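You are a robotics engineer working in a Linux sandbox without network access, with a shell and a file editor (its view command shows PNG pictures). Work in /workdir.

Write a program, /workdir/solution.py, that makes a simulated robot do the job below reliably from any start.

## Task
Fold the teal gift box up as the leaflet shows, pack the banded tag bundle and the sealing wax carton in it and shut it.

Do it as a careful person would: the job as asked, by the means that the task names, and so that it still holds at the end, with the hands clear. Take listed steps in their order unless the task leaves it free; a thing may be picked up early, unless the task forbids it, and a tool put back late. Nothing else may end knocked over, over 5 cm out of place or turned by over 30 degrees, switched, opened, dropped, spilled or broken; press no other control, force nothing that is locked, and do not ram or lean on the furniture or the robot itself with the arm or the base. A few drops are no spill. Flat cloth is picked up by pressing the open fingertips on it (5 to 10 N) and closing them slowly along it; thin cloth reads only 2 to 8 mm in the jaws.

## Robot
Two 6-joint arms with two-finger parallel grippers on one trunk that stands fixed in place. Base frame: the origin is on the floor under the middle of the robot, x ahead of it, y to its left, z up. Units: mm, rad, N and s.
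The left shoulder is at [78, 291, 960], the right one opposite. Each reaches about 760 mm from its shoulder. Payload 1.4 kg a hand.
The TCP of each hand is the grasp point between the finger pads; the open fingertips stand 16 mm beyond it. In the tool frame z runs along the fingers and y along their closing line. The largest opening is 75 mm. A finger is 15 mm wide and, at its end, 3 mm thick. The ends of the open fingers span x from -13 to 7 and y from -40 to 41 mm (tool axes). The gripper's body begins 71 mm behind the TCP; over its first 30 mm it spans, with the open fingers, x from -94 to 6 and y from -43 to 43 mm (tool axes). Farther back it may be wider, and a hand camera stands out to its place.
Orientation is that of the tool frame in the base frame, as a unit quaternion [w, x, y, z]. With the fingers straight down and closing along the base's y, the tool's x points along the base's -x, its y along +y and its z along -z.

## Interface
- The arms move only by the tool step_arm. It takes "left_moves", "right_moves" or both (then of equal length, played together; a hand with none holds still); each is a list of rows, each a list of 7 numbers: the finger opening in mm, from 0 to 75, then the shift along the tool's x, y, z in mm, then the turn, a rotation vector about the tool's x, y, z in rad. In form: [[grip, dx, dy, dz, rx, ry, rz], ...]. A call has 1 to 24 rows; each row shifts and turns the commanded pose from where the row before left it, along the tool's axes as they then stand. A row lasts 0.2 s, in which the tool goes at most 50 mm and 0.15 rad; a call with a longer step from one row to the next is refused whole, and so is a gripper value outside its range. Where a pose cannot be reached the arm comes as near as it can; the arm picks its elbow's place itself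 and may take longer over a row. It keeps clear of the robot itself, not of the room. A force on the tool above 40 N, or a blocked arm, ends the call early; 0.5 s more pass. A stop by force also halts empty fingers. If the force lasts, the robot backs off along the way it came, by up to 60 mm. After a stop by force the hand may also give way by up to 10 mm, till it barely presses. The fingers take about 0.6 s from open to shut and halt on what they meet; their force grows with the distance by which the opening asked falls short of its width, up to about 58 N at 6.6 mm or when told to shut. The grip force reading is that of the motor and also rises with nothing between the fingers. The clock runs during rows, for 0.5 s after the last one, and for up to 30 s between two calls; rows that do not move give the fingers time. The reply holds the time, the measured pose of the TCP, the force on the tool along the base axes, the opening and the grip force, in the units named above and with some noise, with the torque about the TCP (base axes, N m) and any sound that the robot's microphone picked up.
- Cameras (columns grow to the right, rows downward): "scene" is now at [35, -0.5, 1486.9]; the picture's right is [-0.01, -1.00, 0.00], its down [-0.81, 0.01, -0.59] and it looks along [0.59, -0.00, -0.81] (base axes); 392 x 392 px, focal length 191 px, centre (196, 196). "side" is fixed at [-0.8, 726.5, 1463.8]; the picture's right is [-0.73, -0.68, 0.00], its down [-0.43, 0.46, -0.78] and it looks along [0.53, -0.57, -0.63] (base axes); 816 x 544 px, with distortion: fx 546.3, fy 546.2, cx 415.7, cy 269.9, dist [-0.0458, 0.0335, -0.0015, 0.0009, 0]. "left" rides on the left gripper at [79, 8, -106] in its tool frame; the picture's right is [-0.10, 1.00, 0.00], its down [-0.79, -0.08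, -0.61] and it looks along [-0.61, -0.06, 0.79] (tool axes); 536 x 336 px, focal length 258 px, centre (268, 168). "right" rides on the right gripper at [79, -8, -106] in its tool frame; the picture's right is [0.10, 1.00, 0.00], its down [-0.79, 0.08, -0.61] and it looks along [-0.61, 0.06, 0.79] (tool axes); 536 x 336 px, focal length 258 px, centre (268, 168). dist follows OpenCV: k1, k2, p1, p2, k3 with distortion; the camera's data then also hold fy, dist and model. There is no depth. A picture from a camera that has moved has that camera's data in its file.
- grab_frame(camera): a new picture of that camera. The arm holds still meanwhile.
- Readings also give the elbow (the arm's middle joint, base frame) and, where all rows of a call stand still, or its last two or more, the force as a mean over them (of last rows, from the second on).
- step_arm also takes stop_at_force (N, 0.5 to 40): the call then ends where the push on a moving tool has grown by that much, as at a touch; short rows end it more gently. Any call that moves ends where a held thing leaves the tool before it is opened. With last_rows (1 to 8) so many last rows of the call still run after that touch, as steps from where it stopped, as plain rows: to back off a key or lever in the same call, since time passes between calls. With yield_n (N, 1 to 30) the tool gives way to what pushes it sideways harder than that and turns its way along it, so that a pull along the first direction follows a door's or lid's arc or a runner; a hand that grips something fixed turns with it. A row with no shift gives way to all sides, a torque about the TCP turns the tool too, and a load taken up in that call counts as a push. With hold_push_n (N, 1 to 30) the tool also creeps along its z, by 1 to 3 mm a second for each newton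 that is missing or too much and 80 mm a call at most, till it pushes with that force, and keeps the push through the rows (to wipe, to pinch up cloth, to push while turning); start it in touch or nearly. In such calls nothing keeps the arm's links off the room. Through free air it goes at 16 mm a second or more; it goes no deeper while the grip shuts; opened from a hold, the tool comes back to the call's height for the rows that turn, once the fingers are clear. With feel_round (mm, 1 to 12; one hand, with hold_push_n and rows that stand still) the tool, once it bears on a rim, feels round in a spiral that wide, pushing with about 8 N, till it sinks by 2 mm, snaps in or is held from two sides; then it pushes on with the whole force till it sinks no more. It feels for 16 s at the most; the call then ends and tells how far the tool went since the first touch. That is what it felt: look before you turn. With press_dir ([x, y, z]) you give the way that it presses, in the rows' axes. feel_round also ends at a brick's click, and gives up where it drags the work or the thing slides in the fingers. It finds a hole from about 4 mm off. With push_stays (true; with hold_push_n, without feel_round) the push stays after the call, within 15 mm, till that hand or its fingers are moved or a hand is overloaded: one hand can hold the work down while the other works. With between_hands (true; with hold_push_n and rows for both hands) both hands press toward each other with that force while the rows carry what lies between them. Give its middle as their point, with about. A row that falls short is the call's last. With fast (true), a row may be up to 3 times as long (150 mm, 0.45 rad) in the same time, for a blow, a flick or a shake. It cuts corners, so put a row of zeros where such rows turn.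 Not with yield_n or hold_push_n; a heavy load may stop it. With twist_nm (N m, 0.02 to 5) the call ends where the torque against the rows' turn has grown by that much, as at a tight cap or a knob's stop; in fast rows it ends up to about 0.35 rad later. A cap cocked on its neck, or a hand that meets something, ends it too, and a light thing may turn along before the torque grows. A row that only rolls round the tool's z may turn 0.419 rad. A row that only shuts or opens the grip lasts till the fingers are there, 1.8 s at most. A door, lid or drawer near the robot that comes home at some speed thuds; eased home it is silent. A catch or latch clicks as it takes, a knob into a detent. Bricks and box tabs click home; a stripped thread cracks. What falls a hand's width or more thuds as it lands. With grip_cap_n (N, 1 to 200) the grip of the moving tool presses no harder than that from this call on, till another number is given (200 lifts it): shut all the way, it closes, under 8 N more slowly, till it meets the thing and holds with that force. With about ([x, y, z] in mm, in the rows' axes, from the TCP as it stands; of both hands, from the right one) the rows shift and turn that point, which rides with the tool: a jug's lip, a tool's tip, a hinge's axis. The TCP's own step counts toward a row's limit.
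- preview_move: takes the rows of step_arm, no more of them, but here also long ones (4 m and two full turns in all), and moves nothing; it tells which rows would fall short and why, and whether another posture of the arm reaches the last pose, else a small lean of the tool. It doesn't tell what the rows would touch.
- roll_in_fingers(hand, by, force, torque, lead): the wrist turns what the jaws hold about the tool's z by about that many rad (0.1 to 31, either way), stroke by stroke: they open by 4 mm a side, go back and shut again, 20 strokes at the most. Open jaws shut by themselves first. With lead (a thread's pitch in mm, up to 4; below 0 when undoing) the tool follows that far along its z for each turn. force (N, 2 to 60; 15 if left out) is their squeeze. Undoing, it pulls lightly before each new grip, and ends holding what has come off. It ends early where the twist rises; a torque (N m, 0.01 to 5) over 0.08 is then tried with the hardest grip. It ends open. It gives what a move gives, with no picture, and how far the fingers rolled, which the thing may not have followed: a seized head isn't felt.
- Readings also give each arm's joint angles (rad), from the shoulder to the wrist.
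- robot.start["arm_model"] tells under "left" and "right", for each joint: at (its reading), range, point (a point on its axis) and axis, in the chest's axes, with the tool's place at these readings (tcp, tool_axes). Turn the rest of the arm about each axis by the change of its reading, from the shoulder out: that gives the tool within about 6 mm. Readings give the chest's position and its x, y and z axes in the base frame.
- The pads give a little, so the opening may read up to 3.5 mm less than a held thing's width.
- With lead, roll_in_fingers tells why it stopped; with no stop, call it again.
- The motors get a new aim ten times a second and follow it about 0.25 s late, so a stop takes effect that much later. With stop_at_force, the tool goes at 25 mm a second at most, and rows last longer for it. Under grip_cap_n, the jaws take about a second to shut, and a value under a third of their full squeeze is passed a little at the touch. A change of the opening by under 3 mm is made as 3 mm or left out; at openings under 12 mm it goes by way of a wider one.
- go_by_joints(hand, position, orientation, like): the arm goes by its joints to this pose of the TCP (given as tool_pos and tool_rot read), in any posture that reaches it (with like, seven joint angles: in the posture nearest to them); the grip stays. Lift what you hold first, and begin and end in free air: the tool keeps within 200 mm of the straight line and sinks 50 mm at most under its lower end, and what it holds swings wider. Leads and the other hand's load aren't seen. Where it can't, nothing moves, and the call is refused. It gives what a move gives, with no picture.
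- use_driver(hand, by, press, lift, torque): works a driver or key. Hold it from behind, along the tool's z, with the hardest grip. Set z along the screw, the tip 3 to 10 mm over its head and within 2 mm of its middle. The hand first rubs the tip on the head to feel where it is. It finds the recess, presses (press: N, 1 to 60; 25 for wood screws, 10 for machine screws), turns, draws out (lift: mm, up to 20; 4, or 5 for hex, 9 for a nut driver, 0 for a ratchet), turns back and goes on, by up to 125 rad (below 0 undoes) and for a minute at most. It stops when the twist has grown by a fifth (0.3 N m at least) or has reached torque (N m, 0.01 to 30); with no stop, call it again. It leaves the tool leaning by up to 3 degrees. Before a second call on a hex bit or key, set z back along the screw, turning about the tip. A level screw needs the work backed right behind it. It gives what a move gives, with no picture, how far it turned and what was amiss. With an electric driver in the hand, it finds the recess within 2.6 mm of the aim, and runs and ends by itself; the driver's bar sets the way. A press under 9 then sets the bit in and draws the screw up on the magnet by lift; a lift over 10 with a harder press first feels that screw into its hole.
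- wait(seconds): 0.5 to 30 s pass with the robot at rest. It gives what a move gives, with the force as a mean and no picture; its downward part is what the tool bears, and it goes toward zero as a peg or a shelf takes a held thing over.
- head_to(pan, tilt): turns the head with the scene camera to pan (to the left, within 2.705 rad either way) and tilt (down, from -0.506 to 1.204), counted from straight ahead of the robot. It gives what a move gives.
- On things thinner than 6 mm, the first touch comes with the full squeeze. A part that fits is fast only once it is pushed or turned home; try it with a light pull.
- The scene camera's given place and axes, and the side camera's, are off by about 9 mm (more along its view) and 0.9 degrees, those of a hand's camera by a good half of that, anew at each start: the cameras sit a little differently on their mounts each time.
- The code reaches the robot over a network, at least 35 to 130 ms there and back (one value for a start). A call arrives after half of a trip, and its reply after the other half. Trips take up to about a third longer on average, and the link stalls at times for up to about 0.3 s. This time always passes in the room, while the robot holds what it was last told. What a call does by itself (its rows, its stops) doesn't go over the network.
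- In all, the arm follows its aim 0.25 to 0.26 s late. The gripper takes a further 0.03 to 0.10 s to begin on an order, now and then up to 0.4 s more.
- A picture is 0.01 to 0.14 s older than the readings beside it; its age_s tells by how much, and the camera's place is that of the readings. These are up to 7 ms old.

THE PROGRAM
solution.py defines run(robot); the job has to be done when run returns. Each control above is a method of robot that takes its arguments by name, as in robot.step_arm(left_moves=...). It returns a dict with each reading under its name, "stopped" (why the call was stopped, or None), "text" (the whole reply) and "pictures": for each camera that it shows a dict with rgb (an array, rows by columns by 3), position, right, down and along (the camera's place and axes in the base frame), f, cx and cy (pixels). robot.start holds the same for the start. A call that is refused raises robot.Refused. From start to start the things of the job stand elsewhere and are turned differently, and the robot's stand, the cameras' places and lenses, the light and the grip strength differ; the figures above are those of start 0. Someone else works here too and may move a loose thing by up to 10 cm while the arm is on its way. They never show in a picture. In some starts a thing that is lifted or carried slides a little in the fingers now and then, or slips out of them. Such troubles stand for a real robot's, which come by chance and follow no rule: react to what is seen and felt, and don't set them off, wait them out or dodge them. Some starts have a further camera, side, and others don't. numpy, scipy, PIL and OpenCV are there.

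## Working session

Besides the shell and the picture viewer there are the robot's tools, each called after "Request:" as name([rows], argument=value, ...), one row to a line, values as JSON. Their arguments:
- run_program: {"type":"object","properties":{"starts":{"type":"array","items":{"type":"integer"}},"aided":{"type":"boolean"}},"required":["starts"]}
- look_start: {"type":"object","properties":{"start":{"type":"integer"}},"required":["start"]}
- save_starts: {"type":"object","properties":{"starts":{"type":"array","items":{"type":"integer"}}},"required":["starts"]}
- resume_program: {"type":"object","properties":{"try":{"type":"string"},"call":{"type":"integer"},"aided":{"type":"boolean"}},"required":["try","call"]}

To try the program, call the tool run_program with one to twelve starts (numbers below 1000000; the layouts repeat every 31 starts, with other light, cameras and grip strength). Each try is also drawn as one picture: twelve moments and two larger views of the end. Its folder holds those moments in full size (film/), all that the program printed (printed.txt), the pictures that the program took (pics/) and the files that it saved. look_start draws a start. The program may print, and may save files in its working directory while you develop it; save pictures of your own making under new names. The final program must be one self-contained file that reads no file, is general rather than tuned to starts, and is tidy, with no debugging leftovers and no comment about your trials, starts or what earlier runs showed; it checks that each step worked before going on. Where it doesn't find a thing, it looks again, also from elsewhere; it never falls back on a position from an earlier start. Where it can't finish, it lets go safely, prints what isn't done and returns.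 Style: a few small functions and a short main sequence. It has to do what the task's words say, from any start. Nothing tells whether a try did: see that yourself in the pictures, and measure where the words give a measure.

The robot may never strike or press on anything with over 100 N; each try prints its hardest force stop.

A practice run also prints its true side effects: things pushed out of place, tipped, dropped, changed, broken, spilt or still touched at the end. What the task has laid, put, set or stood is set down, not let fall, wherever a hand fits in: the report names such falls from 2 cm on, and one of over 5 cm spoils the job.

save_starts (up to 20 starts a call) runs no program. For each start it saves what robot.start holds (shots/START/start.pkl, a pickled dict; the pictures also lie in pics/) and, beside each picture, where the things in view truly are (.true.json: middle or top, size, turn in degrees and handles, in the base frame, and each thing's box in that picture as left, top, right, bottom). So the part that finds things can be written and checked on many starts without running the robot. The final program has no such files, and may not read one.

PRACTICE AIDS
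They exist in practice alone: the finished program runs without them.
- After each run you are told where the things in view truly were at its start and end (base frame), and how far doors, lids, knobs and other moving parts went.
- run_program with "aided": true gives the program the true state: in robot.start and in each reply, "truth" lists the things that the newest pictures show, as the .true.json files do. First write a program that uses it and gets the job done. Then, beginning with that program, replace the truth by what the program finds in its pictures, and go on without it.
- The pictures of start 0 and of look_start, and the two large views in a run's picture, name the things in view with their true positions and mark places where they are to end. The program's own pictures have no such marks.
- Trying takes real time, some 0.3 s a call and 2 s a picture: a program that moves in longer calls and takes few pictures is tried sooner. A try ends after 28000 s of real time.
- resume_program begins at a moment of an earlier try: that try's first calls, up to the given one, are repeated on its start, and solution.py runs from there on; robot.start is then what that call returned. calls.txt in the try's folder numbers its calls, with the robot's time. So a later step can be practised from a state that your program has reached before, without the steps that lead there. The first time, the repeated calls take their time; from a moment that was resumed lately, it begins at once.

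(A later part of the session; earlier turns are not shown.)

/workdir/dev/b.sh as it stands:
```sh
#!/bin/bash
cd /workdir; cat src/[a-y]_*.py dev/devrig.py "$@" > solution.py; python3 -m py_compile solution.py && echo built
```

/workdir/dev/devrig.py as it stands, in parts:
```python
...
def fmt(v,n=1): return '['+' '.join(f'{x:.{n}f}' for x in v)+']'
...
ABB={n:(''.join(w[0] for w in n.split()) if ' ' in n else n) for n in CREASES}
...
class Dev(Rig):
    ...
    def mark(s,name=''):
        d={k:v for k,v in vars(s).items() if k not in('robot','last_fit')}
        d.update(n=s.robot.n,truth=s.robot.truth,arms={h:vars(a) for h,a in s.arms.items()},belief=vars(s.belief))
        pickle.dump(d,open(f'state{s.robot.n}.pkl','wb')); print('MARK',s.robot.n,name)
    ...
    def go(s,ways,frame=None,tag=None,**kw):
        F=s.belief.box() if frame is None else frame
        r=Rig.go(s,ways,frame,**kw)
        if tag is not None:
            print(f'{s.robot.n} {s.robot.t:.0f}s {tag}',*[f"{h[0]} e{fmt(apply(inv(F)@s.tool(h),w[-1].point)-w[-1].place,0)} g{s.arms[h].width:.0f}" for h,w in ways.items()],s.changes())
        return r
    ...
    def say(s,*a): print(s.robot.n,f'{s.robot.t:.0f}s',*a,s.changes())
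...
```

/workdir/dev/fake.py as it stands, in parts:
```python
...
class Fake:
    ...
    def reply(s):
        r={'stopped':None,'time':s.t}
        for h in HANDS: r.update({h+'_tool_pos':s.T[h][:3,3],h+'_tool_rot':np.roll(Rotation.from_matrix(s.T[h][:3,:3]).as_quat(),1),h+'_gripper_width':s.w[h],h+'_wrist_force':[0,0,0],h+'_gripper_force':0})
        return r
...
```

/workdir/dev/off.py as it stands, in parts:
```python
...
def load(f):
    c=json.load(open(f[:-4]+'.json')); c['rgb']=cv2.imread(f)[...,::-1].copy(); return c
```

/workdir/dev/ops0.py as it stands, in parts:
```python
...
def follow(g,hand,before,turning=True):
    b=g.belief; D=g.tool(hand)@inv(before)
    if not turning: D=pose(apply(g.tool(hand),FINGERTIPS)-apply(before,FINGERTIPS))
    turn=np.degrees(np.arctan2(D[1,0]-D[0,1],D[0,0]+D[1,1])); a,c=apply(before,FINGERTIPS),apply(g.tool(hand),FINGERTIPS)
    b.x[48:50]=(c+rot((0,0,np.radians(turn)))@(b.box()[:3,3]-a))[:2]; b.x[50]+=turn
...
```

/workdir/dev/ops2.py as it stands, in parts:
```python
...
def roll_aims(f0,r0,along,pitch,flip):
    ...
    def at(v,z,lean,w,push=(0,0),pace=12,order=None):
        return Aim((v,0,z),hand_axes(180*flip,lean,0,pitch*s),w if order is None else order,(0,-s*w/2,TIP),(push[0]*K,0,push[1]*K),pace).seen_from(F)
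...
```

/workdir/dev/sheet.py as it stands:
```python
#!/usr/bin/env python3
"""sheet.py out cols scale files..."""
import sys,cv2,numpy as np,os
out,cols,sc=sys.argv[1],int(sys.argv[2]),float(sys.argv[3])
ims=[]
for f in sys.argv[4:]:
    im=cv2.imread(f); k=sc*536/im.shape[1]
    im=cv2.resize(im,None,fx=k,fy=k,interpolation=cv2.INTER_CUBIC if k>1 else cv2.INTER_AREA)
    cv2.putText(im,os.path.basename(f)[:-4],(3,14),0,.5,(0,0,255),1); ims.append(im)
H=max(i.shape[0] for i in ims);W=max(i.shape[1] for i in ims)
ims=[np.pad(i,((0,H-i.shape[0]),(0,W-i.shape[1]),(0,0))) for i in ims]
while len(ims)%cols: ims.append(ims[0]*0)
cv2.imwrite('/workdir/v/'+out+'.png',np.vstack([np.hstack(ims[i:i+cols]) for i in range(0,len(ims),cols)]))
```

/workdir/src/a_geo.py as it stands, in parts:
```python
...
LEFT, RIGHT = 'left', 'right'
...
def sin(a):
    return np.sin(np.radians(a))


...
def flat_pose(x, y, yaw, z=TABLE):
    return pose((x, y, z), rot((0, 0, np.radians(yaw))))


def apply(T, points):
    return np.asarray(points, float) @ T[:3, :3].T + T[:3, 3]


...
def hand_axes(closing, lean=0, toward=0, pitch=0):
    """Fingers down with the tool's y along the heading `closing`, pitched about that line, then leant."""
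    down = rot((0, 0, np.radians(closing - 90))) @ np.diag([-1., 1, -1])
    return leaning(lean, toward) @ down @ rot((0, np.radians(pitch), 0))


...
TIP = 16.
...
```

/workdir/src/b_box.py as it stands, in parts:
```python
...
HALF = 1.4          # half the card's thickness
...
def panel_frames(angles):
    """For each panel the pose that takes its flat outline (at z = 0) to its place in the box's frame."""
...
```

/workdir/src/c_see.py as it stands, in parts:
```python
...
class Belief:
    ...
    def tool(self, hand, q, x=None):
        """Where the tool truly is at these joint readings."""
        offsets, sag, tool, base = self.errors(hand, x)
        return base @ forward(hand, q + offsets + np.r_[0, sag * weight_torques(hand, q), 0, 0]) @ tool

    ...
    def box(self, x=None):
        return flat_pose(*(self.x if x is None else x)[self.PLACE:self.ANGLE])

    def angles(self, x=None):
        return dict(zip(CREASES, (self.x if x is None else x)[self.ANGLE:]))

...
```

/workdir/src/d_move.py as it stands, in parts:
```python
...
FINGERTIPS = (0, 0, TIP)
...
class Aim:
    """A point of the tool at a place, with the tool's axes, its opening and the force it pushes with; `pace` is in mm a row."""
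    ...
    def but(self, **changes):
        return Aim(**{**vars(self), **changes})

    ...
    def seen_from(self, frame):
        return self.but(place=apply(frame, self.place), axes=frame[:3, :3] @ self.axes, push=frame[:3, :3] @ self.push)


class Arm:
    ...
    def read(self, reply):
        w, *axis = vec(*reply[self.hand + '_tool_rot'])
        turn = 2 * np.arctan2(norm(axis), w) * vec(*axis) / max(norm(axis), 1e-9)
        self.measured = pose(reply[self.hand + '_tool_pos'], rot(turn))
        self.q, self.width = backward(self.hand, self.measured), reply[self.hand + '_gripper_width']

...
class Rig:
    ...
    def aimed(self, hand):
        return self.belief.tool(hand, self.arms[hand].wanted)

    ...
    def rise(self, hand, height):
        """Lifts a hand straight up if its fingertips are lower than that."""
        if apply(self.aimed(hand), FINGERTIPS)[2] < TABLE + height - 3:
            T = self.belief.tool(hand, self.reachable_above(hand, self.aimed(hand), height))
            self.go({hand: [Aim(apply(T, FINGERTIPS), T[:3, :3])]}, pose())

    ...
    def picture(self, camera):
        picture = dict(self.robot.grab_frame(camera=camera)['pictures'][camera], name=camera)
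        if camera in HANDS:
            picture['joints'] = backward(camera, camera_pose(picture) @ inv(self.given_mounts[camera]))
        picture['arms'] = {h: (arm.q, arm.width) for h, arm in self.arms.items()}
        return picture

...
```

View /workdir/v/roll.png

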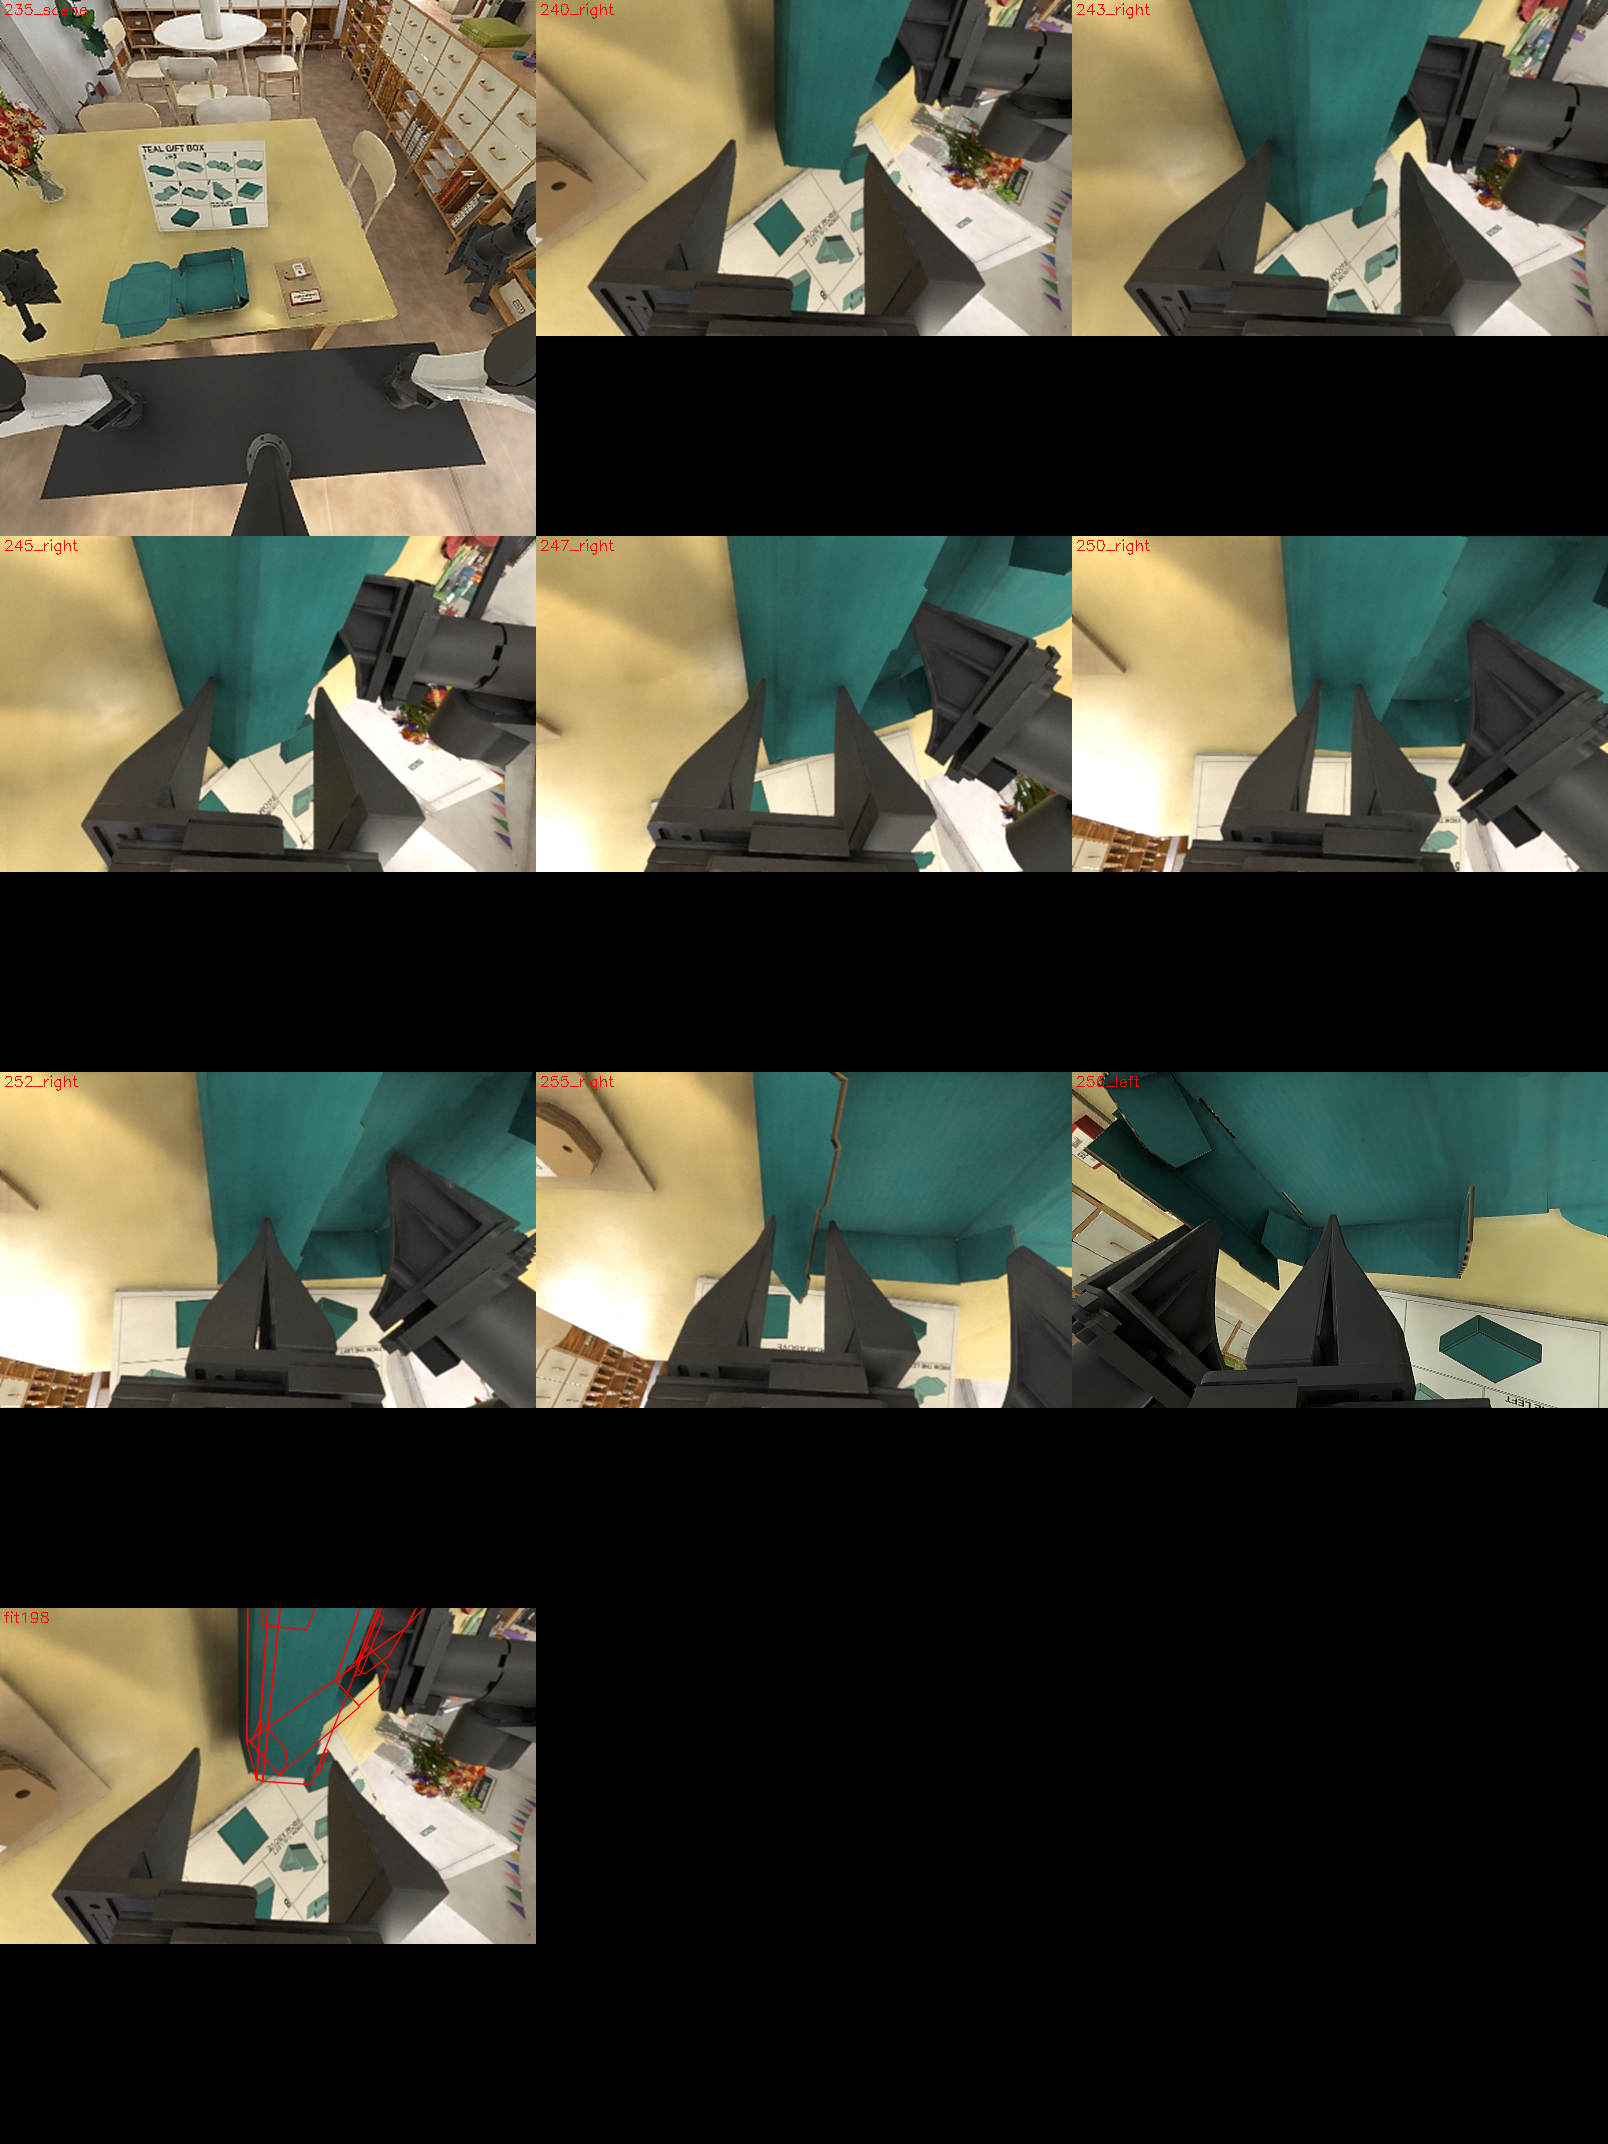

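```bash
cd /workdir
cat > dev/x1.py <<'E'
STATE='/workdir/runs/027_start12/state199.pkl'
def main(g):
    b=g.belief; hand=RIGHT; other=LEFT; plan=(0,-20,0); along,pitch,flip=plan
    A=roll_aims(55,72,*plan); F=flat_pose(along,0,90,0); s=1; dz=7.5*abs(sin(pitch))
    T=inv(b.box())@g.aimed(other); h=Aim(apply(T,FINGERTIPS),T[:3,:3],0,push=(0,0,-22))
    def rolled(f,psi,push,r=32,lever=33):
        fr=panel_frames({'front':f,'top':(psi-f)*.6,'inner':(psi-f)*.4}); p=apply(fr['inner'],(0,-144.3-lever,-HALF))[1:]
        o=apply(fr['front'],(0,-86.6-r,-HALF))[1:]; o[1]=min(o[1],p[1]); w=norm(p-o); d=p-o
        return Aim((p[0],0,p[1]+dz),hand_axes(180*flip,np.degrees(np.arctan2(d[1],d[0])),0,pitch*s),w,(0,s*w/2,TIP),(push[0],0,push[1]),12).seen_from(F)
    def both(aims,tag,**kw):
        before=g.tool(other); g.go({hand:aims,other:[h.but(push=h.push-a.push*(1,1,0)*.8) for a in aims]},tag=tag,**kw); follow(g,other,before,False)
        g.picture('scene'); t=g.robot.angles(); print('      ',' '.join(f'{ABB[n]}={t[n]:.0f}' for n in('front','top','inner','near','far','near front ear','far front ear')),'F',fmt(g.reply['right_wrist_force'],0))
    both(A['up'][:-1]+[A['up'][-1].but(push=A['up'][-1].push*.8)],'up')
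    both([A['over'][0].but(push=A['over'][0].push*.7)]*2,'over')
    both([rolled(88,165,(5,-1.5)),rolled(78,165,(1,-3))],'out')
    both([rolled(76,175,(0,-8))],'press8')
    both([rolled(76,180,(-1,-16))],'press16'); g.picture(hand); g.mark()
    both([rolled(80,195,(0,-20))],'press20')
    both([rolled(86,215,(1,-18))],'215'); g.picture(hand)
    both([rolled(90,235,(3,-12)),rolled(90,252,(5,-8))],'252'); g.picture(hand)
    both(A['shut'],'shut',grip_cap_n=35); g.picture(hand)
    g.go({hand:A['off']},tag='off',grip_cap_n=200); g.rise(other,80); g.picture(hand); g.picture(other); g.say(); g.mark()
E
dev/b.sh dev/ops0.py dev/ops1.py dev/ops2.py dev/x1.py; python3 dev/fake.py 12 | tail -3
```

```text
built
225 17s 
MARK 225 
real 0
```

Request:
resume_program(try="027_start12", call=199, aided=true)

```text
start 12: the program ran to its end; ended at 433 s after 26 calls; force stops 0; side effects: gift box inner is still touched; picture: runs/028_start12/film.png
truly, at the start (base frame, mm): teal gift box middle [427.0, 179.0, 751.0], turned 8.0 degrees; banded tag bundle middle [447.0, -126.0, 764.0], turned 102.0 degrees; teal gift box inside top [426.0, 181.0, 753.0], turned 8.0 degrees; sealing wax carton middle [348.0, -142.0, 764.0], turned 95.0 degrees; teal gift box left side middle [308.0, 161.0, 751.0], turned to 0.0 degrees (shut 90.0, open 0.0); teal gift box left front ear middle [325.0, 50.0, 751.0], turned to -0.0 degrees (shut 90.0, open 0.0); teal gift box left back ear middle [292.0, 272.0, 751.0], turned to 0.0 degrees (shut 90.0, open 0.0); teal gift box front wall middle [443.0, 68.0, 751.0], turned to -0.0 degrees (shut 90.0, open 0.0); teal gift box back wall middle [410.0, 290.0, 751.0], turned to 0.0 degrees (shut 90.0, open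 0.0); teal gift box wall top middle [447.0, 39.0, 751.0], turned to -0.0 degrees (shut 90.0, open 0.0); teal gift box inner wall middle [452.0, 11.0, 751.0], turned to 0.0 degrees (shut 90.0, open 0.0); teal gift box left lid wing middle [286.0, 383.0, 751.0], turned to 0.0 degrees (shut 90.0, open 0.0); teal gift box right side middle [545.0, 196.0, 751.0], turned to 0.0 degrees (shut 90.0, open 0.0); teal gift box lid middle [395.0, 396.0, 751.0], turned to 0.0 degrees (shut 90.0, open 0.0); teal gift box right front ear middle [561.0, 85.0, 751.0], turned to -0.0 degrees (shut 90.0, open 0.0); teal gift box right back ear middle [529.0, 307.0, 751.0], turned to 0.0 degrees (shut 90.0, open 0.0)
truly, at the end (base frame, mm): teal gift box middle [414.0, 159.0, 751.0], turned 6.0 degrees; banded tag bundle middle [447.0, -126.0, 764.0], turned 102.0 degrees; teal gift box inside top [414.0, 161.0, 753.0], turned 6.0 degrees; sealing wax carton middle [348.0, -142.0, 764.0], turned 95.0 degrees; teal gift box inner wall middle [422.0, 78.0, 814.0], turned to 30.2 degrees (shut 90.0, open 0.0); teal gift box wall top middle [425.0, 54.0, 801.0], turned to 59.1 degrees (shut 90.0, open 0.0); teal gift box front wall middle [424.0, 62.0, 775.0], turned to 65.1 degrees (shut 90.0, open 0.0); teal gift box left front ear middle [352.0, 65.0, 783.0], turned to 82.6 degrees (shut 90.0, open 0.0); teal gift box left back ear middle [332.0, 243.0, 782.0], turned to 71.9 degrees (shut 90.0, open 0.0); teal gift box right front ear middle [495.0, 80.0, 783.0], turned to 82.2 degrees (shut 90.0, open 0.0); teal gift box right back ear middle [478.0, 257.0, 783.0], turned to 73.5 degrees (shut 90.0, open 0.0); teal gift box back wall middle [402.0, 271.0, 752.0], turned to 0.0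 degrees (shut 90.0, open 0.0); teal gift box left side middle [315.0, 149.0, 777.0], turned to 77.7 degrees (shut 90.0, open 0.0); teal gift box right side middle [514.0, 169.0, 776.0], turned to 76.1 degrees (shut 90.0, open 0.0); teal gift box lid middle [391.0, 377.0, 752.0], turned to -0.1 degrees (shut 90.0, open 0.0); teal gift box left lid wing middle [282.0, 369.0, 752.0], turned to 0.2 degrees (shut 90.0, open 0.0)
truly, parts that move: teal gift box left side turns from 90 (shut) to 0 (open) degrees: 0 at the start, 0 to 81.8 on the way, 77.7 at the end; teal gift box left front ear turns from 90 (shut) to 0 (open) degrees: -0 at the start, -0 to 124.1 on the way, 82.6 at the end; teal gift box left back ear turns from 90 (shut) to 0 (open) degrees: 0 at the start, 0 to 71.9 on the way, 71.9 at the end; teal gift box front wall turns from 90 (shut) to 0 (open) degrees: -0 at the start, -0 to 96.8 on the way, 65.1 at the end; teal gift box back wall turns from 90 (shut) to 0 (open) degrees: 0 at the start, 0 to 0.1 on the way, 0 at the end; teal gift box wall top turns from 90 (shut) to 0 (open) degrees: -0 at the start, -0 to 60 on the way, 59.1 at the end; teal gift box inner wall turns from 90 (shut) to 0 (open) degrees: 0 at the start, 0 to 32.9 on the way, 30.2 at the end; teal gift box left lid wing turns from 90 (shut) to 0 (open) degrees: 0 at the start, 0 to 0.2 on the way, 0.2 at the end
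200 417s up r e[-7 0 -1] g75 l e[-7 6 -4] g0 nfe=111 front=95 top=36 inner=21
       front=95 top=36 inner=21 near=74 far=72 nfe=111 ffe=81 F [-4 -10 2]
202 418s over r e[-8 3 0] g58 l e[-7 8 -4] g0 nfe=118 front=97
       front=97 top=37 inner=21 near=72 far=71 nfe=118 ffe=81 F [2 -4 3]
204 420s out r e[-6 -2 -3] g47 l e[-7 9 -4] g0 nfe=104 front=85 top=50 inner=26 far=73
       front=85 top=50 inner=26 near=74 far=73 nfe=104 ffe=81 F [2 4 2]
206 421s press8 r e[-7 -1 -1] g45 l e[-7 9 -5] g0 near=75 nfe=110 front=88 inner=28 far=75
       front=88 top=50 inner=28 near=75 far=75 nfe=110 ffe=81 F [1 1 8]
208 422s press16 r e[-7 -1 -2] g43 l e[-8 9 -5] g0 near=77 nfe=115 front=91 inner=30 far=77
       front=91 top=50 inner=30 near=77 far=77 nfe=115 ffe=81 F [-4 0 12]
MARK 210 
211 424s press20 r e[-8 -1 4] g40 l e[-8 8 -5] g0 near=80 nfe=122 front=94 inner=32 far=80
       front=94 top=50 inner=32 near=80 far=80 nfe=122 ffe=81 F [-3 -5 17]
213 426s 215 r e[-6 0 17] g34 l e[-8 7 -5] g0 
       front=94 top=51 inner=33 near=81 far=81 nfe=123 ffe=81 F [-2 -5 23]
216 428s 252 r e[-4 11 34] g21 l e[-7 6 -4] g0 nfe=124 top=57 inner=26 far=82
       front=94 top=57 inner=26 near=82 far=82 nfe=124 ffe=81 F [1 -1 20]
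219 430s shut r e[-1 20 36] g0 l e[-7 8 -4] g0 near=82 nfe=120 top=60 inner=22
       front=94 top=60 inner=22 near=82 far=82 nfe=120 ffe=81 F [-5 -7 13]
222 432s off r e[-5 -2 -7] g30 near=78 nfe=83 front=65 inner=31 far=77
225 433s 
MARK 225 
real 134
```

```bash
cd /workdir; R=runs/028_start12/pics; ls $R | grep -v json | tr '\n' ' '; python3 dev/sheet.py roll 3 1 $R/*right.png $R/*left.png
```

```text
244_scene.png 246_scene.png 248_scene.png 250_scene.png 252_scene.png 253_right.png 255_scene.png 257_scene.png 258_right.png 260_scene.png 261_right.png 263_scene.png 264_right.png 267_right.png 268_left.png 
```

View /workdir/v/roll.png

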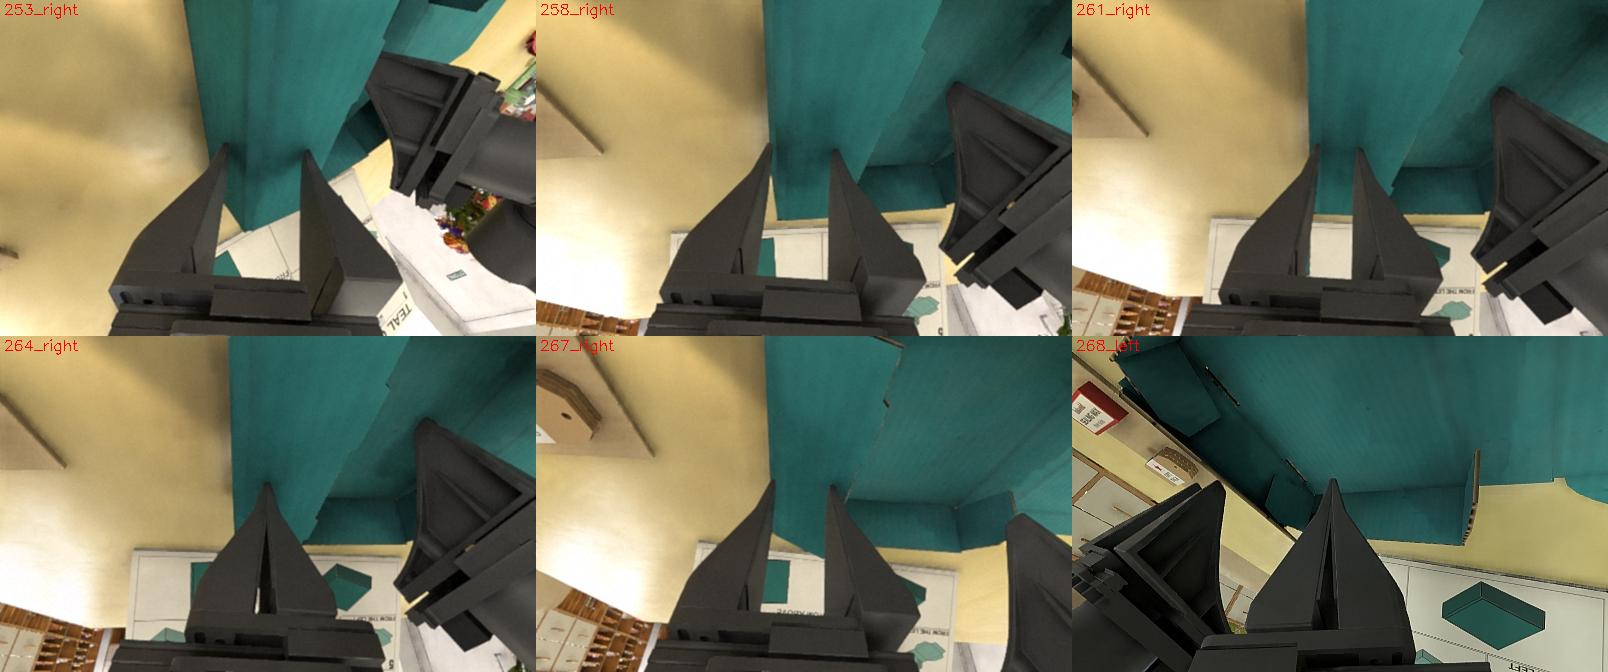

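```bash
cd /workdir; python3 - <<'E'
s=open('dev/x1.py').read()
i=s.index("    both([rolled(88,165"); j=s.index("    both(A['shut']")
s=s[:i]+'''    def at(v,z,lean,w,push,pace=12): return Aim((v,0,z+dz),hand_axes(180*flip,lean,0,pitch*s),w,(0,-s*w/2,TIP),(push[0],0,push[1]),pace).seen_from(F)
    both([at(-92,30,40,56,(5,-1.5)),at(-98,28,34,56,(1,-4))],'out')
    both([at(-98,26,30,56,(0,-12))],'press12')
    both([at(-98,26,30,56,(0,-20))],'press20'); g.picture(hand); g.mark()
    both([at(-98,26,30,56,(k,-24)) for k in(-3,0,3,0,-3,0)],'wiggle'); g.picture(hand)
    both([at(-94,10,22,42,(2,-12))],'low'); g.picture(hand)
    both([at(-90,10,10,30,(3,-8)),at(-90,12,4,20,(3,-6))],'252'); g.picture(hand)
'''+s[j:]
open('dev/x1.py','w').write(s)
E
dev/b.sh dev/ops0.py dev/ops1.py dev/ops2.py dev/x1.py; python3 dev/fake.py 12 | tail -3
```

```text
built
226 18s 
MARK 226 
real 0
```

Request:
resume_program(try="027_start12", call=199, aided=true)

```text
start 12: the program ran to its end; ended at 435 s after 27 calls; force stops 0; side effects: gift box inner is still touched; picture: runs/029_start12/film.png
truly, at the start (base frame, mm): teal gift box middle [427.0, 179.0, 751.0], turned 8.0 degrees; banded tag bundle middle [447.0, -126.0, 764.0], turned 102.0 degrees; teal gift box inside top [426.0, 181.0, 753.0], turned 8.0 degrees; sealing wax carton middle [348.0, -142.0, 764.0], turned 95.0 degrees; teal gift box left side middle [308.0, 161.0, 751.0], turned to 0.0 degrees (shut 90.0, open 0.0); teal gift box left front ear middle [325.0, 50.0, 751.0], turned to -0.0 degrees (shut 90.0, open 0.0); teal gift box left back ear middle [292.0, 272.0, 751.0], turned to 0.0 degrees (shut 90.0, open 0.0); teal gift box front wall middle [443.0, 68.0, 751.0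], turned to -0.0 degrees (shut 90.0, open 0.0); teal gift box back wall middle [410.0, 290.0, 751.0], turned to 0.0 degrees (shut 90.0, open 0.0); teal gift box wall top middle [447.0, 39.0, 751.0], turned to -0.0 degrees (shut 90.0, open 0.0); teal gift box inner wall middle [452.0, 11.0, 751.0], turned to 0.0 degrees (shut 90.0, open 0.0); teal gift box left lid wing middle [286.0, 383.0, 751.0], turned to 0.0 degrees (shut 90.0, open 0.0); teal gift box right side middle [545.0, 196.0, 751.0], turned to 0.0 degrees (shut 90.0, open 0.0); teal gift box lid middle [395.0, 396.0, 751.0], turned to 0.0 degrees (shut 90.0, open 0.0); teal gift box right front ear middle [561.0, 85.0, 751.0], turned to -0.0 degrees (shut 90.0, open 0.0); teal gift box right back ear middle [529.0, 307.0, 751.0], turned to 0.0 degrees (shut 90.0, open 0.0)
truly, at the end (base frame, mm): teal gift box middle [414.0, 159.0, 751.0], turned 6.0 degrees; banded tag bundle middle [447.0, -126.0, 764.0], turned 102.0 degrees; teal gift box inside top [414.0, 161.0, 753.0], turned 6.0 degrees; sealing wax carton middle [348.0, -142.0, 764.0], turned 95.0 degrees; teal gift box inner wall middle [423.0, 77.0, 816.0], turned to 28.6 degrees (shut 90.0, open 0.0); teal gift box wall top middle [425.0, 54.0, 801.0], turned to 56.1 degrees (shut 90.0, open 0.0); teal gift box front wall middle [424.0, 63.0, 775.0], turned to 65.0 degrees (shut 90.0, open 0.0); teal gift box left front ear middle [352.0, 66.0, 783.0], turned to 82.6 degrees (shut 90.0, open 0.0); teal gift box left back ear middle [332.0, 243.0, 782.0], turned to 71.9 degrees (shut 90.0, open 0.0); teal gift box right front ear middle [496.0, 80.0, 784.0], turned to 80.8 degrees (shut 90.0, open 0.0); teal gift box right back ear middle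 [479.0, 258.0, 784.0], turned to 73.5 degrees (shut 90.0, open 0.0); teal gift box back wall middle [402.0, 271.0, 752.0], turned to 0.0 degrees (shut 90.0, open 0.0); teal gift box left side middle [315.0, 149.0, 777.0], turned to 77.7 degrees (shut 90.0, open 0.0); teal gift box right side middle [515.0, 170.0, 776.0], turned to 73.8 degrees (shut 90.0, open 0.0); teal gift box lid middle [391.0, 378.0, 752.0], turned to -0.1 degrees (shut 90.0, open 0.0); small order board middle [398.0, -134.0, 753.0], turned 99.0 degrees
truly, parts that move: teal gift box left side turns from 90 (shut) to 0 (open) degrees: 0 at the start, 0 to 81.9 on the way, 77.7 at the end; teal gift box left front ear turns from 90 (shut) to 0 (open) degrees: -0 at the start, -0 to 125 on the way, 82.6 at the end; teal gift box left back ear turns from 90 (shut) to 0 (open) degrees: 0 at the start, 0 to 71.9 on the way, 71.9 at the end; teal gift box front wall turns from 90 (shut) to 0 (open) degrees: -0 at the start, -0 to 96.1 on the way, 65 at the end; teal gift box back wall turns from 90 (shut) to 0 (open) degrees: 0 at the start, 0 to 0.1 on the way, 0 at the end; teal gift box wall top turns from 90 (shut) to 0 (open) degrees: -0 at the start, -0 to 62.7 on the way, 56.1 at the end; teal gift box inner wall turns from 90 (shut) to 0 (open) degrees: 0 at the start, 0 to 38.1 on the way, 28.6 at the end; teal gift box left lid wing turns from 90 (shut) to 0 (open) degrees: 0 at the start, 0 to 0.2 on the way, 0.2 at the end
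200 417s up r e[-9 -0 -2] g75 l e[-7 6 -4] g0 nfe=110 front=95 top=36 inner=22 ffe=112
       front=95 top=36 inner=22 near=74 far=72 nfe=110 ffe=112 F [-7 -11 3]
202 418s over r e[-9 2 -2] g58 l e[-7 8 -4] g0 nfe=115 ffe=114
       front=96 top=37 inner=21 near=72 far=72 nfe=115 ffe=114 F [1 -4 2]
204 420s out r e[-6 5 3] g55 l e[-7 9 -4] g0 front=92 top=45 inner=28 far=74
       front=92 top=45 inner=28 near=75 far=74 nfe=114 ffe=115 F [0 1 5]
206 422s press12 r e[-9 5 0] g56 l e[-7 9 -4] g0 near=77 nfe=120 front=96 inner=31 far=77 ffe=121
       front=96 top=44 inner=32 near=77 far=77 nfe=120 ffe=121 F [-2 -2 12]
208 423s press20 r e[-10 4 -1] g56 l e[-7 8 -4] g0 inner=34
       front=95 top=44 inner=34 near=78 far=78 nfe=121 ffe=122 F [-0 -2 14]
MARK 210 
211 425s wiggle r e[-11 4 -4] g56 l e[-7 8 -4] g0 near=79 inner=38 far=79 ffe=123
       front=95 top=43 inner=38 near=79 far=79 nfe=122 ffe=123 F [2 -0 13]
214 426s low r e[-9 5 23] g42 l e[-8 7 -4] g0 nfe=123 top=47
       front=94 top=47 inner=37 near=80 far=80 nfe=123 ffe=123 F [-5 -10 21]
217 429s 252 r e[-2 9 39] g20 l e[-7 7 -4] g0 near=81 nfe=125 top=56 inner=27 far=81 ffe=125
       front=94 top=56 inner=27 near=81 far=81 nfe=125 ffe=125 F [-6 -11 20]
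220 431s shut r e[0 17 36] g0 l e[-7 7 -4] g0 front=94 top=63 inner=19
       front=94 top=63 inner=19 near=82 far=82 nfe=124 ffe=124 F [-1 -5 16]
223 433s off r e[-4 -3 -2] g30 near=78 nfe=83 front=65 top=56 inner=29 far=74 ffe=81
226 435s 
MARK 226 
real 122
```

```bash
cd /workdir; python3 - <<'E'
s=open('dev/x1.py').read()
i=s.index("    both([at(-92,30"); j=s.index("    both(A['shut']")
s=s[:i]+'''    both([at(-92,30,40,56,(5,-1.5)),at(-102,30,34,56,(0,-3)),at(-116,29,30,56,(-1,-4))],'out')
    both([at(-118,26,30,56,(-1,-12))],'press12')
    both([at(-120,26,30,56,(-1,-20))],'press20'); g.picture(hand); g.mark()
    both([at(-112,18,28,54,(0,-20))],'in1'); g.picture(hand)
    both([at(-102,10,24,48,(1,-16))],'in2'); g.picture(hand)
    both([at(-94,10,18,40,(2,-12))],'low'); g.picture(hand)
    both([at(-90,10,10,30,(3,-8)),at(-90,12,4,20,(3,-6))],'252'); g.picture(hand)
'''+s[j:]
open('dev/x1.py','w').write(s)
E
dev/b.sh dev/ops0.py dev/ops1.py dev/ops2.py dev/x1.py; python3 dev/fake.py 12 | tail -3
```

```text
built
229 18s 
MARK 229 
real 0
```

Request:
resume_program(try="027_start12", call=199, aided=true)

```text
start 12: the program ran to its end; ended at 441 s after 30 calls; force stops 0; side effects: none; picture: runs/030_start12/film.png
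truly, at the start (base frame, mm): teal gift box middle [427.0, 179.0, 751.0], turned 8.0 degrees; banded tag bundle middle [447.0, -126.0, 764.0], turned 102.0 degrees; teal gift box inside top [426.0, 181.0, 753.0], turned 8.0 degrees; sealing wax carton middle [348.0, -142.0, 764.0], turned 95.0 degrees; teal gift box left side middle [308.0, 161.0, 751.0], turned to 0.0 degrees (shut 90.0, open 0.0); teal gift box left front ear middle [325.0, 50.0, 751.0], turned to -0.0 degrees (shut 90.0, open 0.0); teal gift box left back ear middle [292.0, 272.0, 751.0], turned to 0.0 degrees (shut 90.0, open 0.0); teal gift box front wall middle [443.0, 68.0, 751.0], turned to -0.0 degrees (shut 90.0, open 0.0); teal gift box back wall middle [410.0, 290.0, 751.0], turned to 0.0 degrees (shut 90.0, open 0.0); teal gift box wall top middle [447.0, 39.0, 751.0], turned to -0.0 degrees (shut 90.0, open 0.0); teal gift box inner wall middle [452.0, 11.0, 751.0], turned to 0.0 degrees (shut 90.0, open 0.0); teal gift box left lid wing middle [286.0, 383.0, 751.0], turned to 0.0 degrees (shut 90.0, open 0.0); teal gift box right side middle [545.0, 196.0, 751.0], turned to 0.0 degrees (shut 90.0, open 0.0); teal gift box lid middle [395.0, 396.0, 751.0], turned to 0.0 degrees (shut 90.0, open 0.0); teal gift box right front ear middle [561.0, 85.0, 751.0], turned to -0.0 degrees (shut 90.0, open 0.0); teal gift box right back ear middle [529.0, 307.0, 751.0], turned to 0.0 degrees (shut 90.0, open 0.0)
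truly, at the end (base frame, mm): teal gift box middle [418.0, 180.0, 752.0], turned 6.0 degrees; banded tag bundle middle [447.0, -126.0, 764.0], turned 102.0 degrees; teal gift box inside top [418.0, 182.0, 753.0], turned 6.0 degrees; sealing wax carton middle [348.0, -142.0, 764.0], turned 95.0 degrees; teal gift box inner wall middle [428.0, 91.0, 811.0], turned to 51.2 degrees (shut 90.0, open 0.0); teal gift box wall top middle [431.0, 67.0, 798.0], turned to 48.9 degrees (shut 90.0, open 0.0); teal gift box front wall middle [429.0, 80.0, 773.0], turned to 57.3 degrees (shut 90.0, open 0.0); teal gift box left front ear middle [357.0, 84.0, 783.0], turned to 80.0 degrees (shut 90.0, open 0.0); teal gift box left back ear middle [336.0, 263.0, 782.0], turned to 71.9 degrees (shut 90.0, open 0.0); teal gift box right front ear middle [499.0, 100.0, 783.0], turned to 80.8 degrees (shut 90.0, open 0.0); teal gift box left side middle [319.0, 169.0, 777.0], turned to 77.6 degrees (shut 90.0, open 0.0); teal gift box right back ear middle [481.0, 279.0, 783.0], turned to 73.4 degrees (shut 90.0, open 0.0); teal gift box back wall middle [406.0, 292.0, 751.0], turned to -0.0 degrees (shut 90.0, open 0.0); teal gift box right side middle [518.0, 191.0, 776.0], turned to 76.8 degrees (shut 90.0, open 0.0); teal gift box lid middle [394.0, 398.0, 751.0], turned to -0.0 degrees (shut 90.0, open 0.0); small order board middle [398.0, -134.0, 753.0], turned 99.0 degrees
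truly, parts that move: teal gift box left side turns from 90 (shut) to 0 (open) degrees: 0 at the start, 0 to 89.2 on the way, 77.6 at the end; teal gift box left front ear turns from 90 (shut) to 0 (open) degrees: -0 at the start, -0 to 114.7 on the way, 80 at the end; teal gift box left back ear turns from 90 (shut) to 0 (open) degrees: 0 at the start, 0 to 71.9 on the way, 71.9 at the end; teal gift box front wall turns from 90 (shut) to 0 (open) degrees: -0 at the start, -0 to 96.1 on the way, 57.3 at the end; teal gift box back wall turns from 90 (shut) to 0 (open) degrees: 0 at the start, 0 to 0 on the way, -0 at the end; teal gift box wall top turns from 90 (shut) to 0 (open) degrees: -0 at the start, -0 to 87.1 on the way, 48.9 at the end; teal gift box inner wall turns from 90 (shut) to 0 (open) degrees: 0 at the start, 0 to 97.2 on the way, 51.2 at the end; teal gift box left lid wing turns from 90 (shut) to 0 (open) degrees: 0 at the start, 0 to 0.2 on the way, 0.2 at the end
200 417s up r e[-9 -0 -2] g75 l e[-7 6 -4] g0 nfe=110 front=95 top=36 inner=22 ffe=112
       front=95 top=36 inner=22 near=74 far=72 nfe=110 ffe=112 F [-7 -11 3]
202 418s over r e[-9 2 -2] g58 l e[-7 8 -4] g0 nfe=115 ffe=114
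       front=96 top=37 inner=21 near=72 far=72 nfe=115 ffe=114 F [1 -4 2]
204 421s out r e[-4 5 7] g56 l e[-7 10 -4] g0 nfe=97 front=79 top=50 inner=30 far=73 ffe=98
       front=79 top=50 inner=30 near=74 far=73 nfe=97 ffe=98 F [-0 3 5]
206 422s press12 r e[-6 5 5] g56 l e[-7 9 -5] g0 nfe=101 front=82 inner=33 ffe=102
       front=82 top=49 inner=33 near=75 far=74 nfe=101 ffe=102 F [-2 1 14]
   !208 stopp: stopped in row 2 (right hand): the arm was blocked (hand on something outside); the commanded p
208 424s press20 r e[0 24 11] g55 l e[-5 3 0] g0 near=76 nfe=94 inner=29 ffe=96 box[415 164 6]
       front=80 top=50 inner=29 near=76 far=75 nfe=94 ffe=96 F [2 1 1]
MARK 210 
   !211 stopp: stopped in row 5 (right hand): the arm was blocked (hand on something outside); the commanded p
211 426s in1 r e[1 35 18] g53 l e[-7 8 0] g0 near=78 top=48 far=76 box[415 177 6]
       front=83 top=48 inner=30 near=78 far=76 nfe=93 ffe=97 F [-0 0 1]
   !214 stopp: stopped in row 5 (right hand): the arm was blocked; the commanded pose is now the measured one
214 428s in2 r e[7 41 23] g48 l e[-7 9 1] g0 near=81 front=85 top=54 inner=32 far=80 ffe=99 box[418 192 7]
       front=85 top=54 inner=32 near=81 far=80 nfe=94 ffe=99 F [-1 1 1]
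   !217 stopp: stopped in row 7 (right hand): the arm was blocked (hand on something outside); the commanded p
217 431s low r e[4 34 -5] g40 l e[-9 8 -0] g0 near=89 nfe=89 front=88 top=84 inner=56 far=89 ffe=89 box[421 190 7]
       front=88 top=84 inner=56 near=89 far=89 nfe=89 ffe=89 F [1 2 1]
220 434s 252 r e[-2 29 -8] g21 l e[-8 9 -4] g0 top=87 inner=77 box[421 187 7]
       front=89 top=87 inner=77 near=89 far=89 nfe=90 ffe=90 F [-2 -2 4]
223 437s shut r e[-1 32 -10] g15 l e[-7 8 -4] g0 top=74 inner=97
       front=89 top=74 inner=97 near=89 far=89 nfe=90 ffe=90 F [1 -1 2]
226 439s off r e[-13 -3 -14] g30 near=78 nfe=80 front=58 top=49 inner=52 far=77 ffe=81 box[420 179 6]
229 440s 
MARK 229 
real 175
```

```bash
cd /workdir; R=runs/030_start12/pics; ls $R | grep -v json | tr '\n' ' '; python3 dev/sheet.py roll 3 1 $R/*right.png $R/*left.png; python3 - <<'E'
import pickle
for n,name,r in pickle.load(open('/workdir/runs/030_start12/log.pkl','rb')):
    if name=='step_arm': print(n,r['right_gripper_width'],r['right_gripper_force'],r['right_wrist_force'],r['right_tool_pos'],{k:v for k,v in r.items() if not k.startswith(('left_','right_','chest','head','truth','time'))})
E
```

```text
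245_scene.png 247_scene.png 249_scene.png 251_scene.png 253_scene.png 254_right.png 256_scene.png 257_right.png 259_scene.png 260_right.png 262_scene.png 263_right.png 265_scene.png 266_right.png 268_scene.png 269_right.png 272_right.png 273_left.png 200 75.2 0.2 [-6.6, -10.6, 2.6] [416.9, 87.7, 814.8] {'stopped': None, "left joints allow a turn about the tool's z of": [1.92, -2.269], "right joints allow a turn about the tool's z of": [1.047, -2.967], 'stops so far': '5, the hardest at 41 N'}
202 58.4 1.5 [1.1, -3.6, 2.3] [417.7, 82.3, 808.8] {'stopped': None, "left joints allow a turn about the tool's z of": [1.92, -2.269], "right joints allow a turn about the tool's z of": [1.047, -2.967], 'stops so far': '5, the hardest at 41 N'}
204 55.6 2.0 [-0.4, 3.2, 4.7] [422.4, 60.7, 810.5] {'stopped': None, "left joints allow a turn about the tool's z of": [1.92, -2.269], "right joints allow a turn about the tool's z of": [1.396, -2.793], 'stops so far': '5, the hardest at 41 N'}
206 56.0 4.3 [-1.7, 1.2, 14.2] [420.3, 61.3, 805.8] {'stopped': None, "left joints allow a turn about the tool's z of": [1.92, -2.269], "right joints allow a turn about the tool's z of": [1.396, -2.793], 'stops so far': '5, the hardest at 41 N'}
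208 55.2 1.6 [1.9, 0.8, 1.2] [424.3, 77.7, 812.0] {'stopped': 'stopped in row 2 (right hand): the arm was blocked (hand on something outside); the commanded pose is now the measured one', "left joints allow a turn about the tool's z of": [1.92, -2.269], "right joints allow a turn about the tool's z of": [1.222, -2.793], 'stops so far': '6, the hardest at 41 N', 'stopped in row 2 (right hand)': 'the arm was blocked (hand on something outside); the commanded pose is now the measured one'}
211 53.2 1.3 [-0.1, 0.4, 0.9] [425.7, 90.9, 811.1] {'stopped': 'stopped in row 5 (right hand): the arm was blocked (hand on something outside); the commanded pose is now the measured one', "left joints allow a turn about the tool's z of": [1.92, -2.269], "right joints allow a turn about the tool's z of": [1.222, -2.793], 'stops so far': '7, the hardest at 41 N', 'stopped in row 5 (right hand)': 'the arm was blocked (hand on something outside); the commanded pose is now the measured one'}
214 47.6 0.5 [-0.7, 0.7, 1.1] [428.5, 105.7, 805.6] {'stopped': 'stopped in row 5 (right hand): the arm was blocked; the commanded pose is now the measured one', "left joints allow a turn about the tool's z of": [1.92, -2.269], "right joints allow a turn about the tool's z of": [1.222, -2.793], 'stops so far': '8, the hardest at 41 N', 'stopped in row 5 (right hand)': 'the arm was blocked; the commanded pose is now the measured one'}
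217 40.0 2.0 [1.4, 2.4, 0.7] [426.0, 106.6, 774.0] {'stopped': 'stopped in row 7 (right hand): the arm was blocked (hand on something outside); the commanded pose is now the measured one', "left joints allow a turn about the tool's z of": [1.92, -2.269], "right joints allow a turn about the tool's z of": [1.222, -2.793], 'stops so far': '9, the hardest at 41 N', 'stopped in row 7 (right hand)': 'the arm was blocked (hand on something outside); the commanded pose is now the measured one'}
220 21.2 16.4 [-2.2, -2.2, 3.9] [417.8, 97.6, 770.8] {'stopped': None, "left joints allow a turn about the tool's z of": [1.92, -2.269], "right joints allow a turn about the tool's z of": [1.396, -2.793], 'stops so far': '9, the hardest at 41 N'}
223 15.2 31.2 [0.8, -1.4, 1.6] [417.1, 98.8, 773.9] {'stopped': None, "left joints allow a turn about the tool's z of": [1.92, -2.269], "right joints allow a turn about the tool's z of": [1.222, -2.793], 'stops so far': '9, the hardest at 41 N'}
226 30.0 0.1 [-6.3, -5.2, -2.3] [409.4, 64.7, 830.7] {'stopped': None, "right joints allow a turn about the tool's z of": [1.396, -2.793], 'stops so far': '9, the hardest at 41 N'}
227 30.0 0.0 [3.0, 4.1, 0.2] [410.9, 61.3, 831.8] {'stopped': None, "left joints allow a turn about the tool's z of": [1.92, -2.269], 'stops so far': '9, the hardest at 41 N'}
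```

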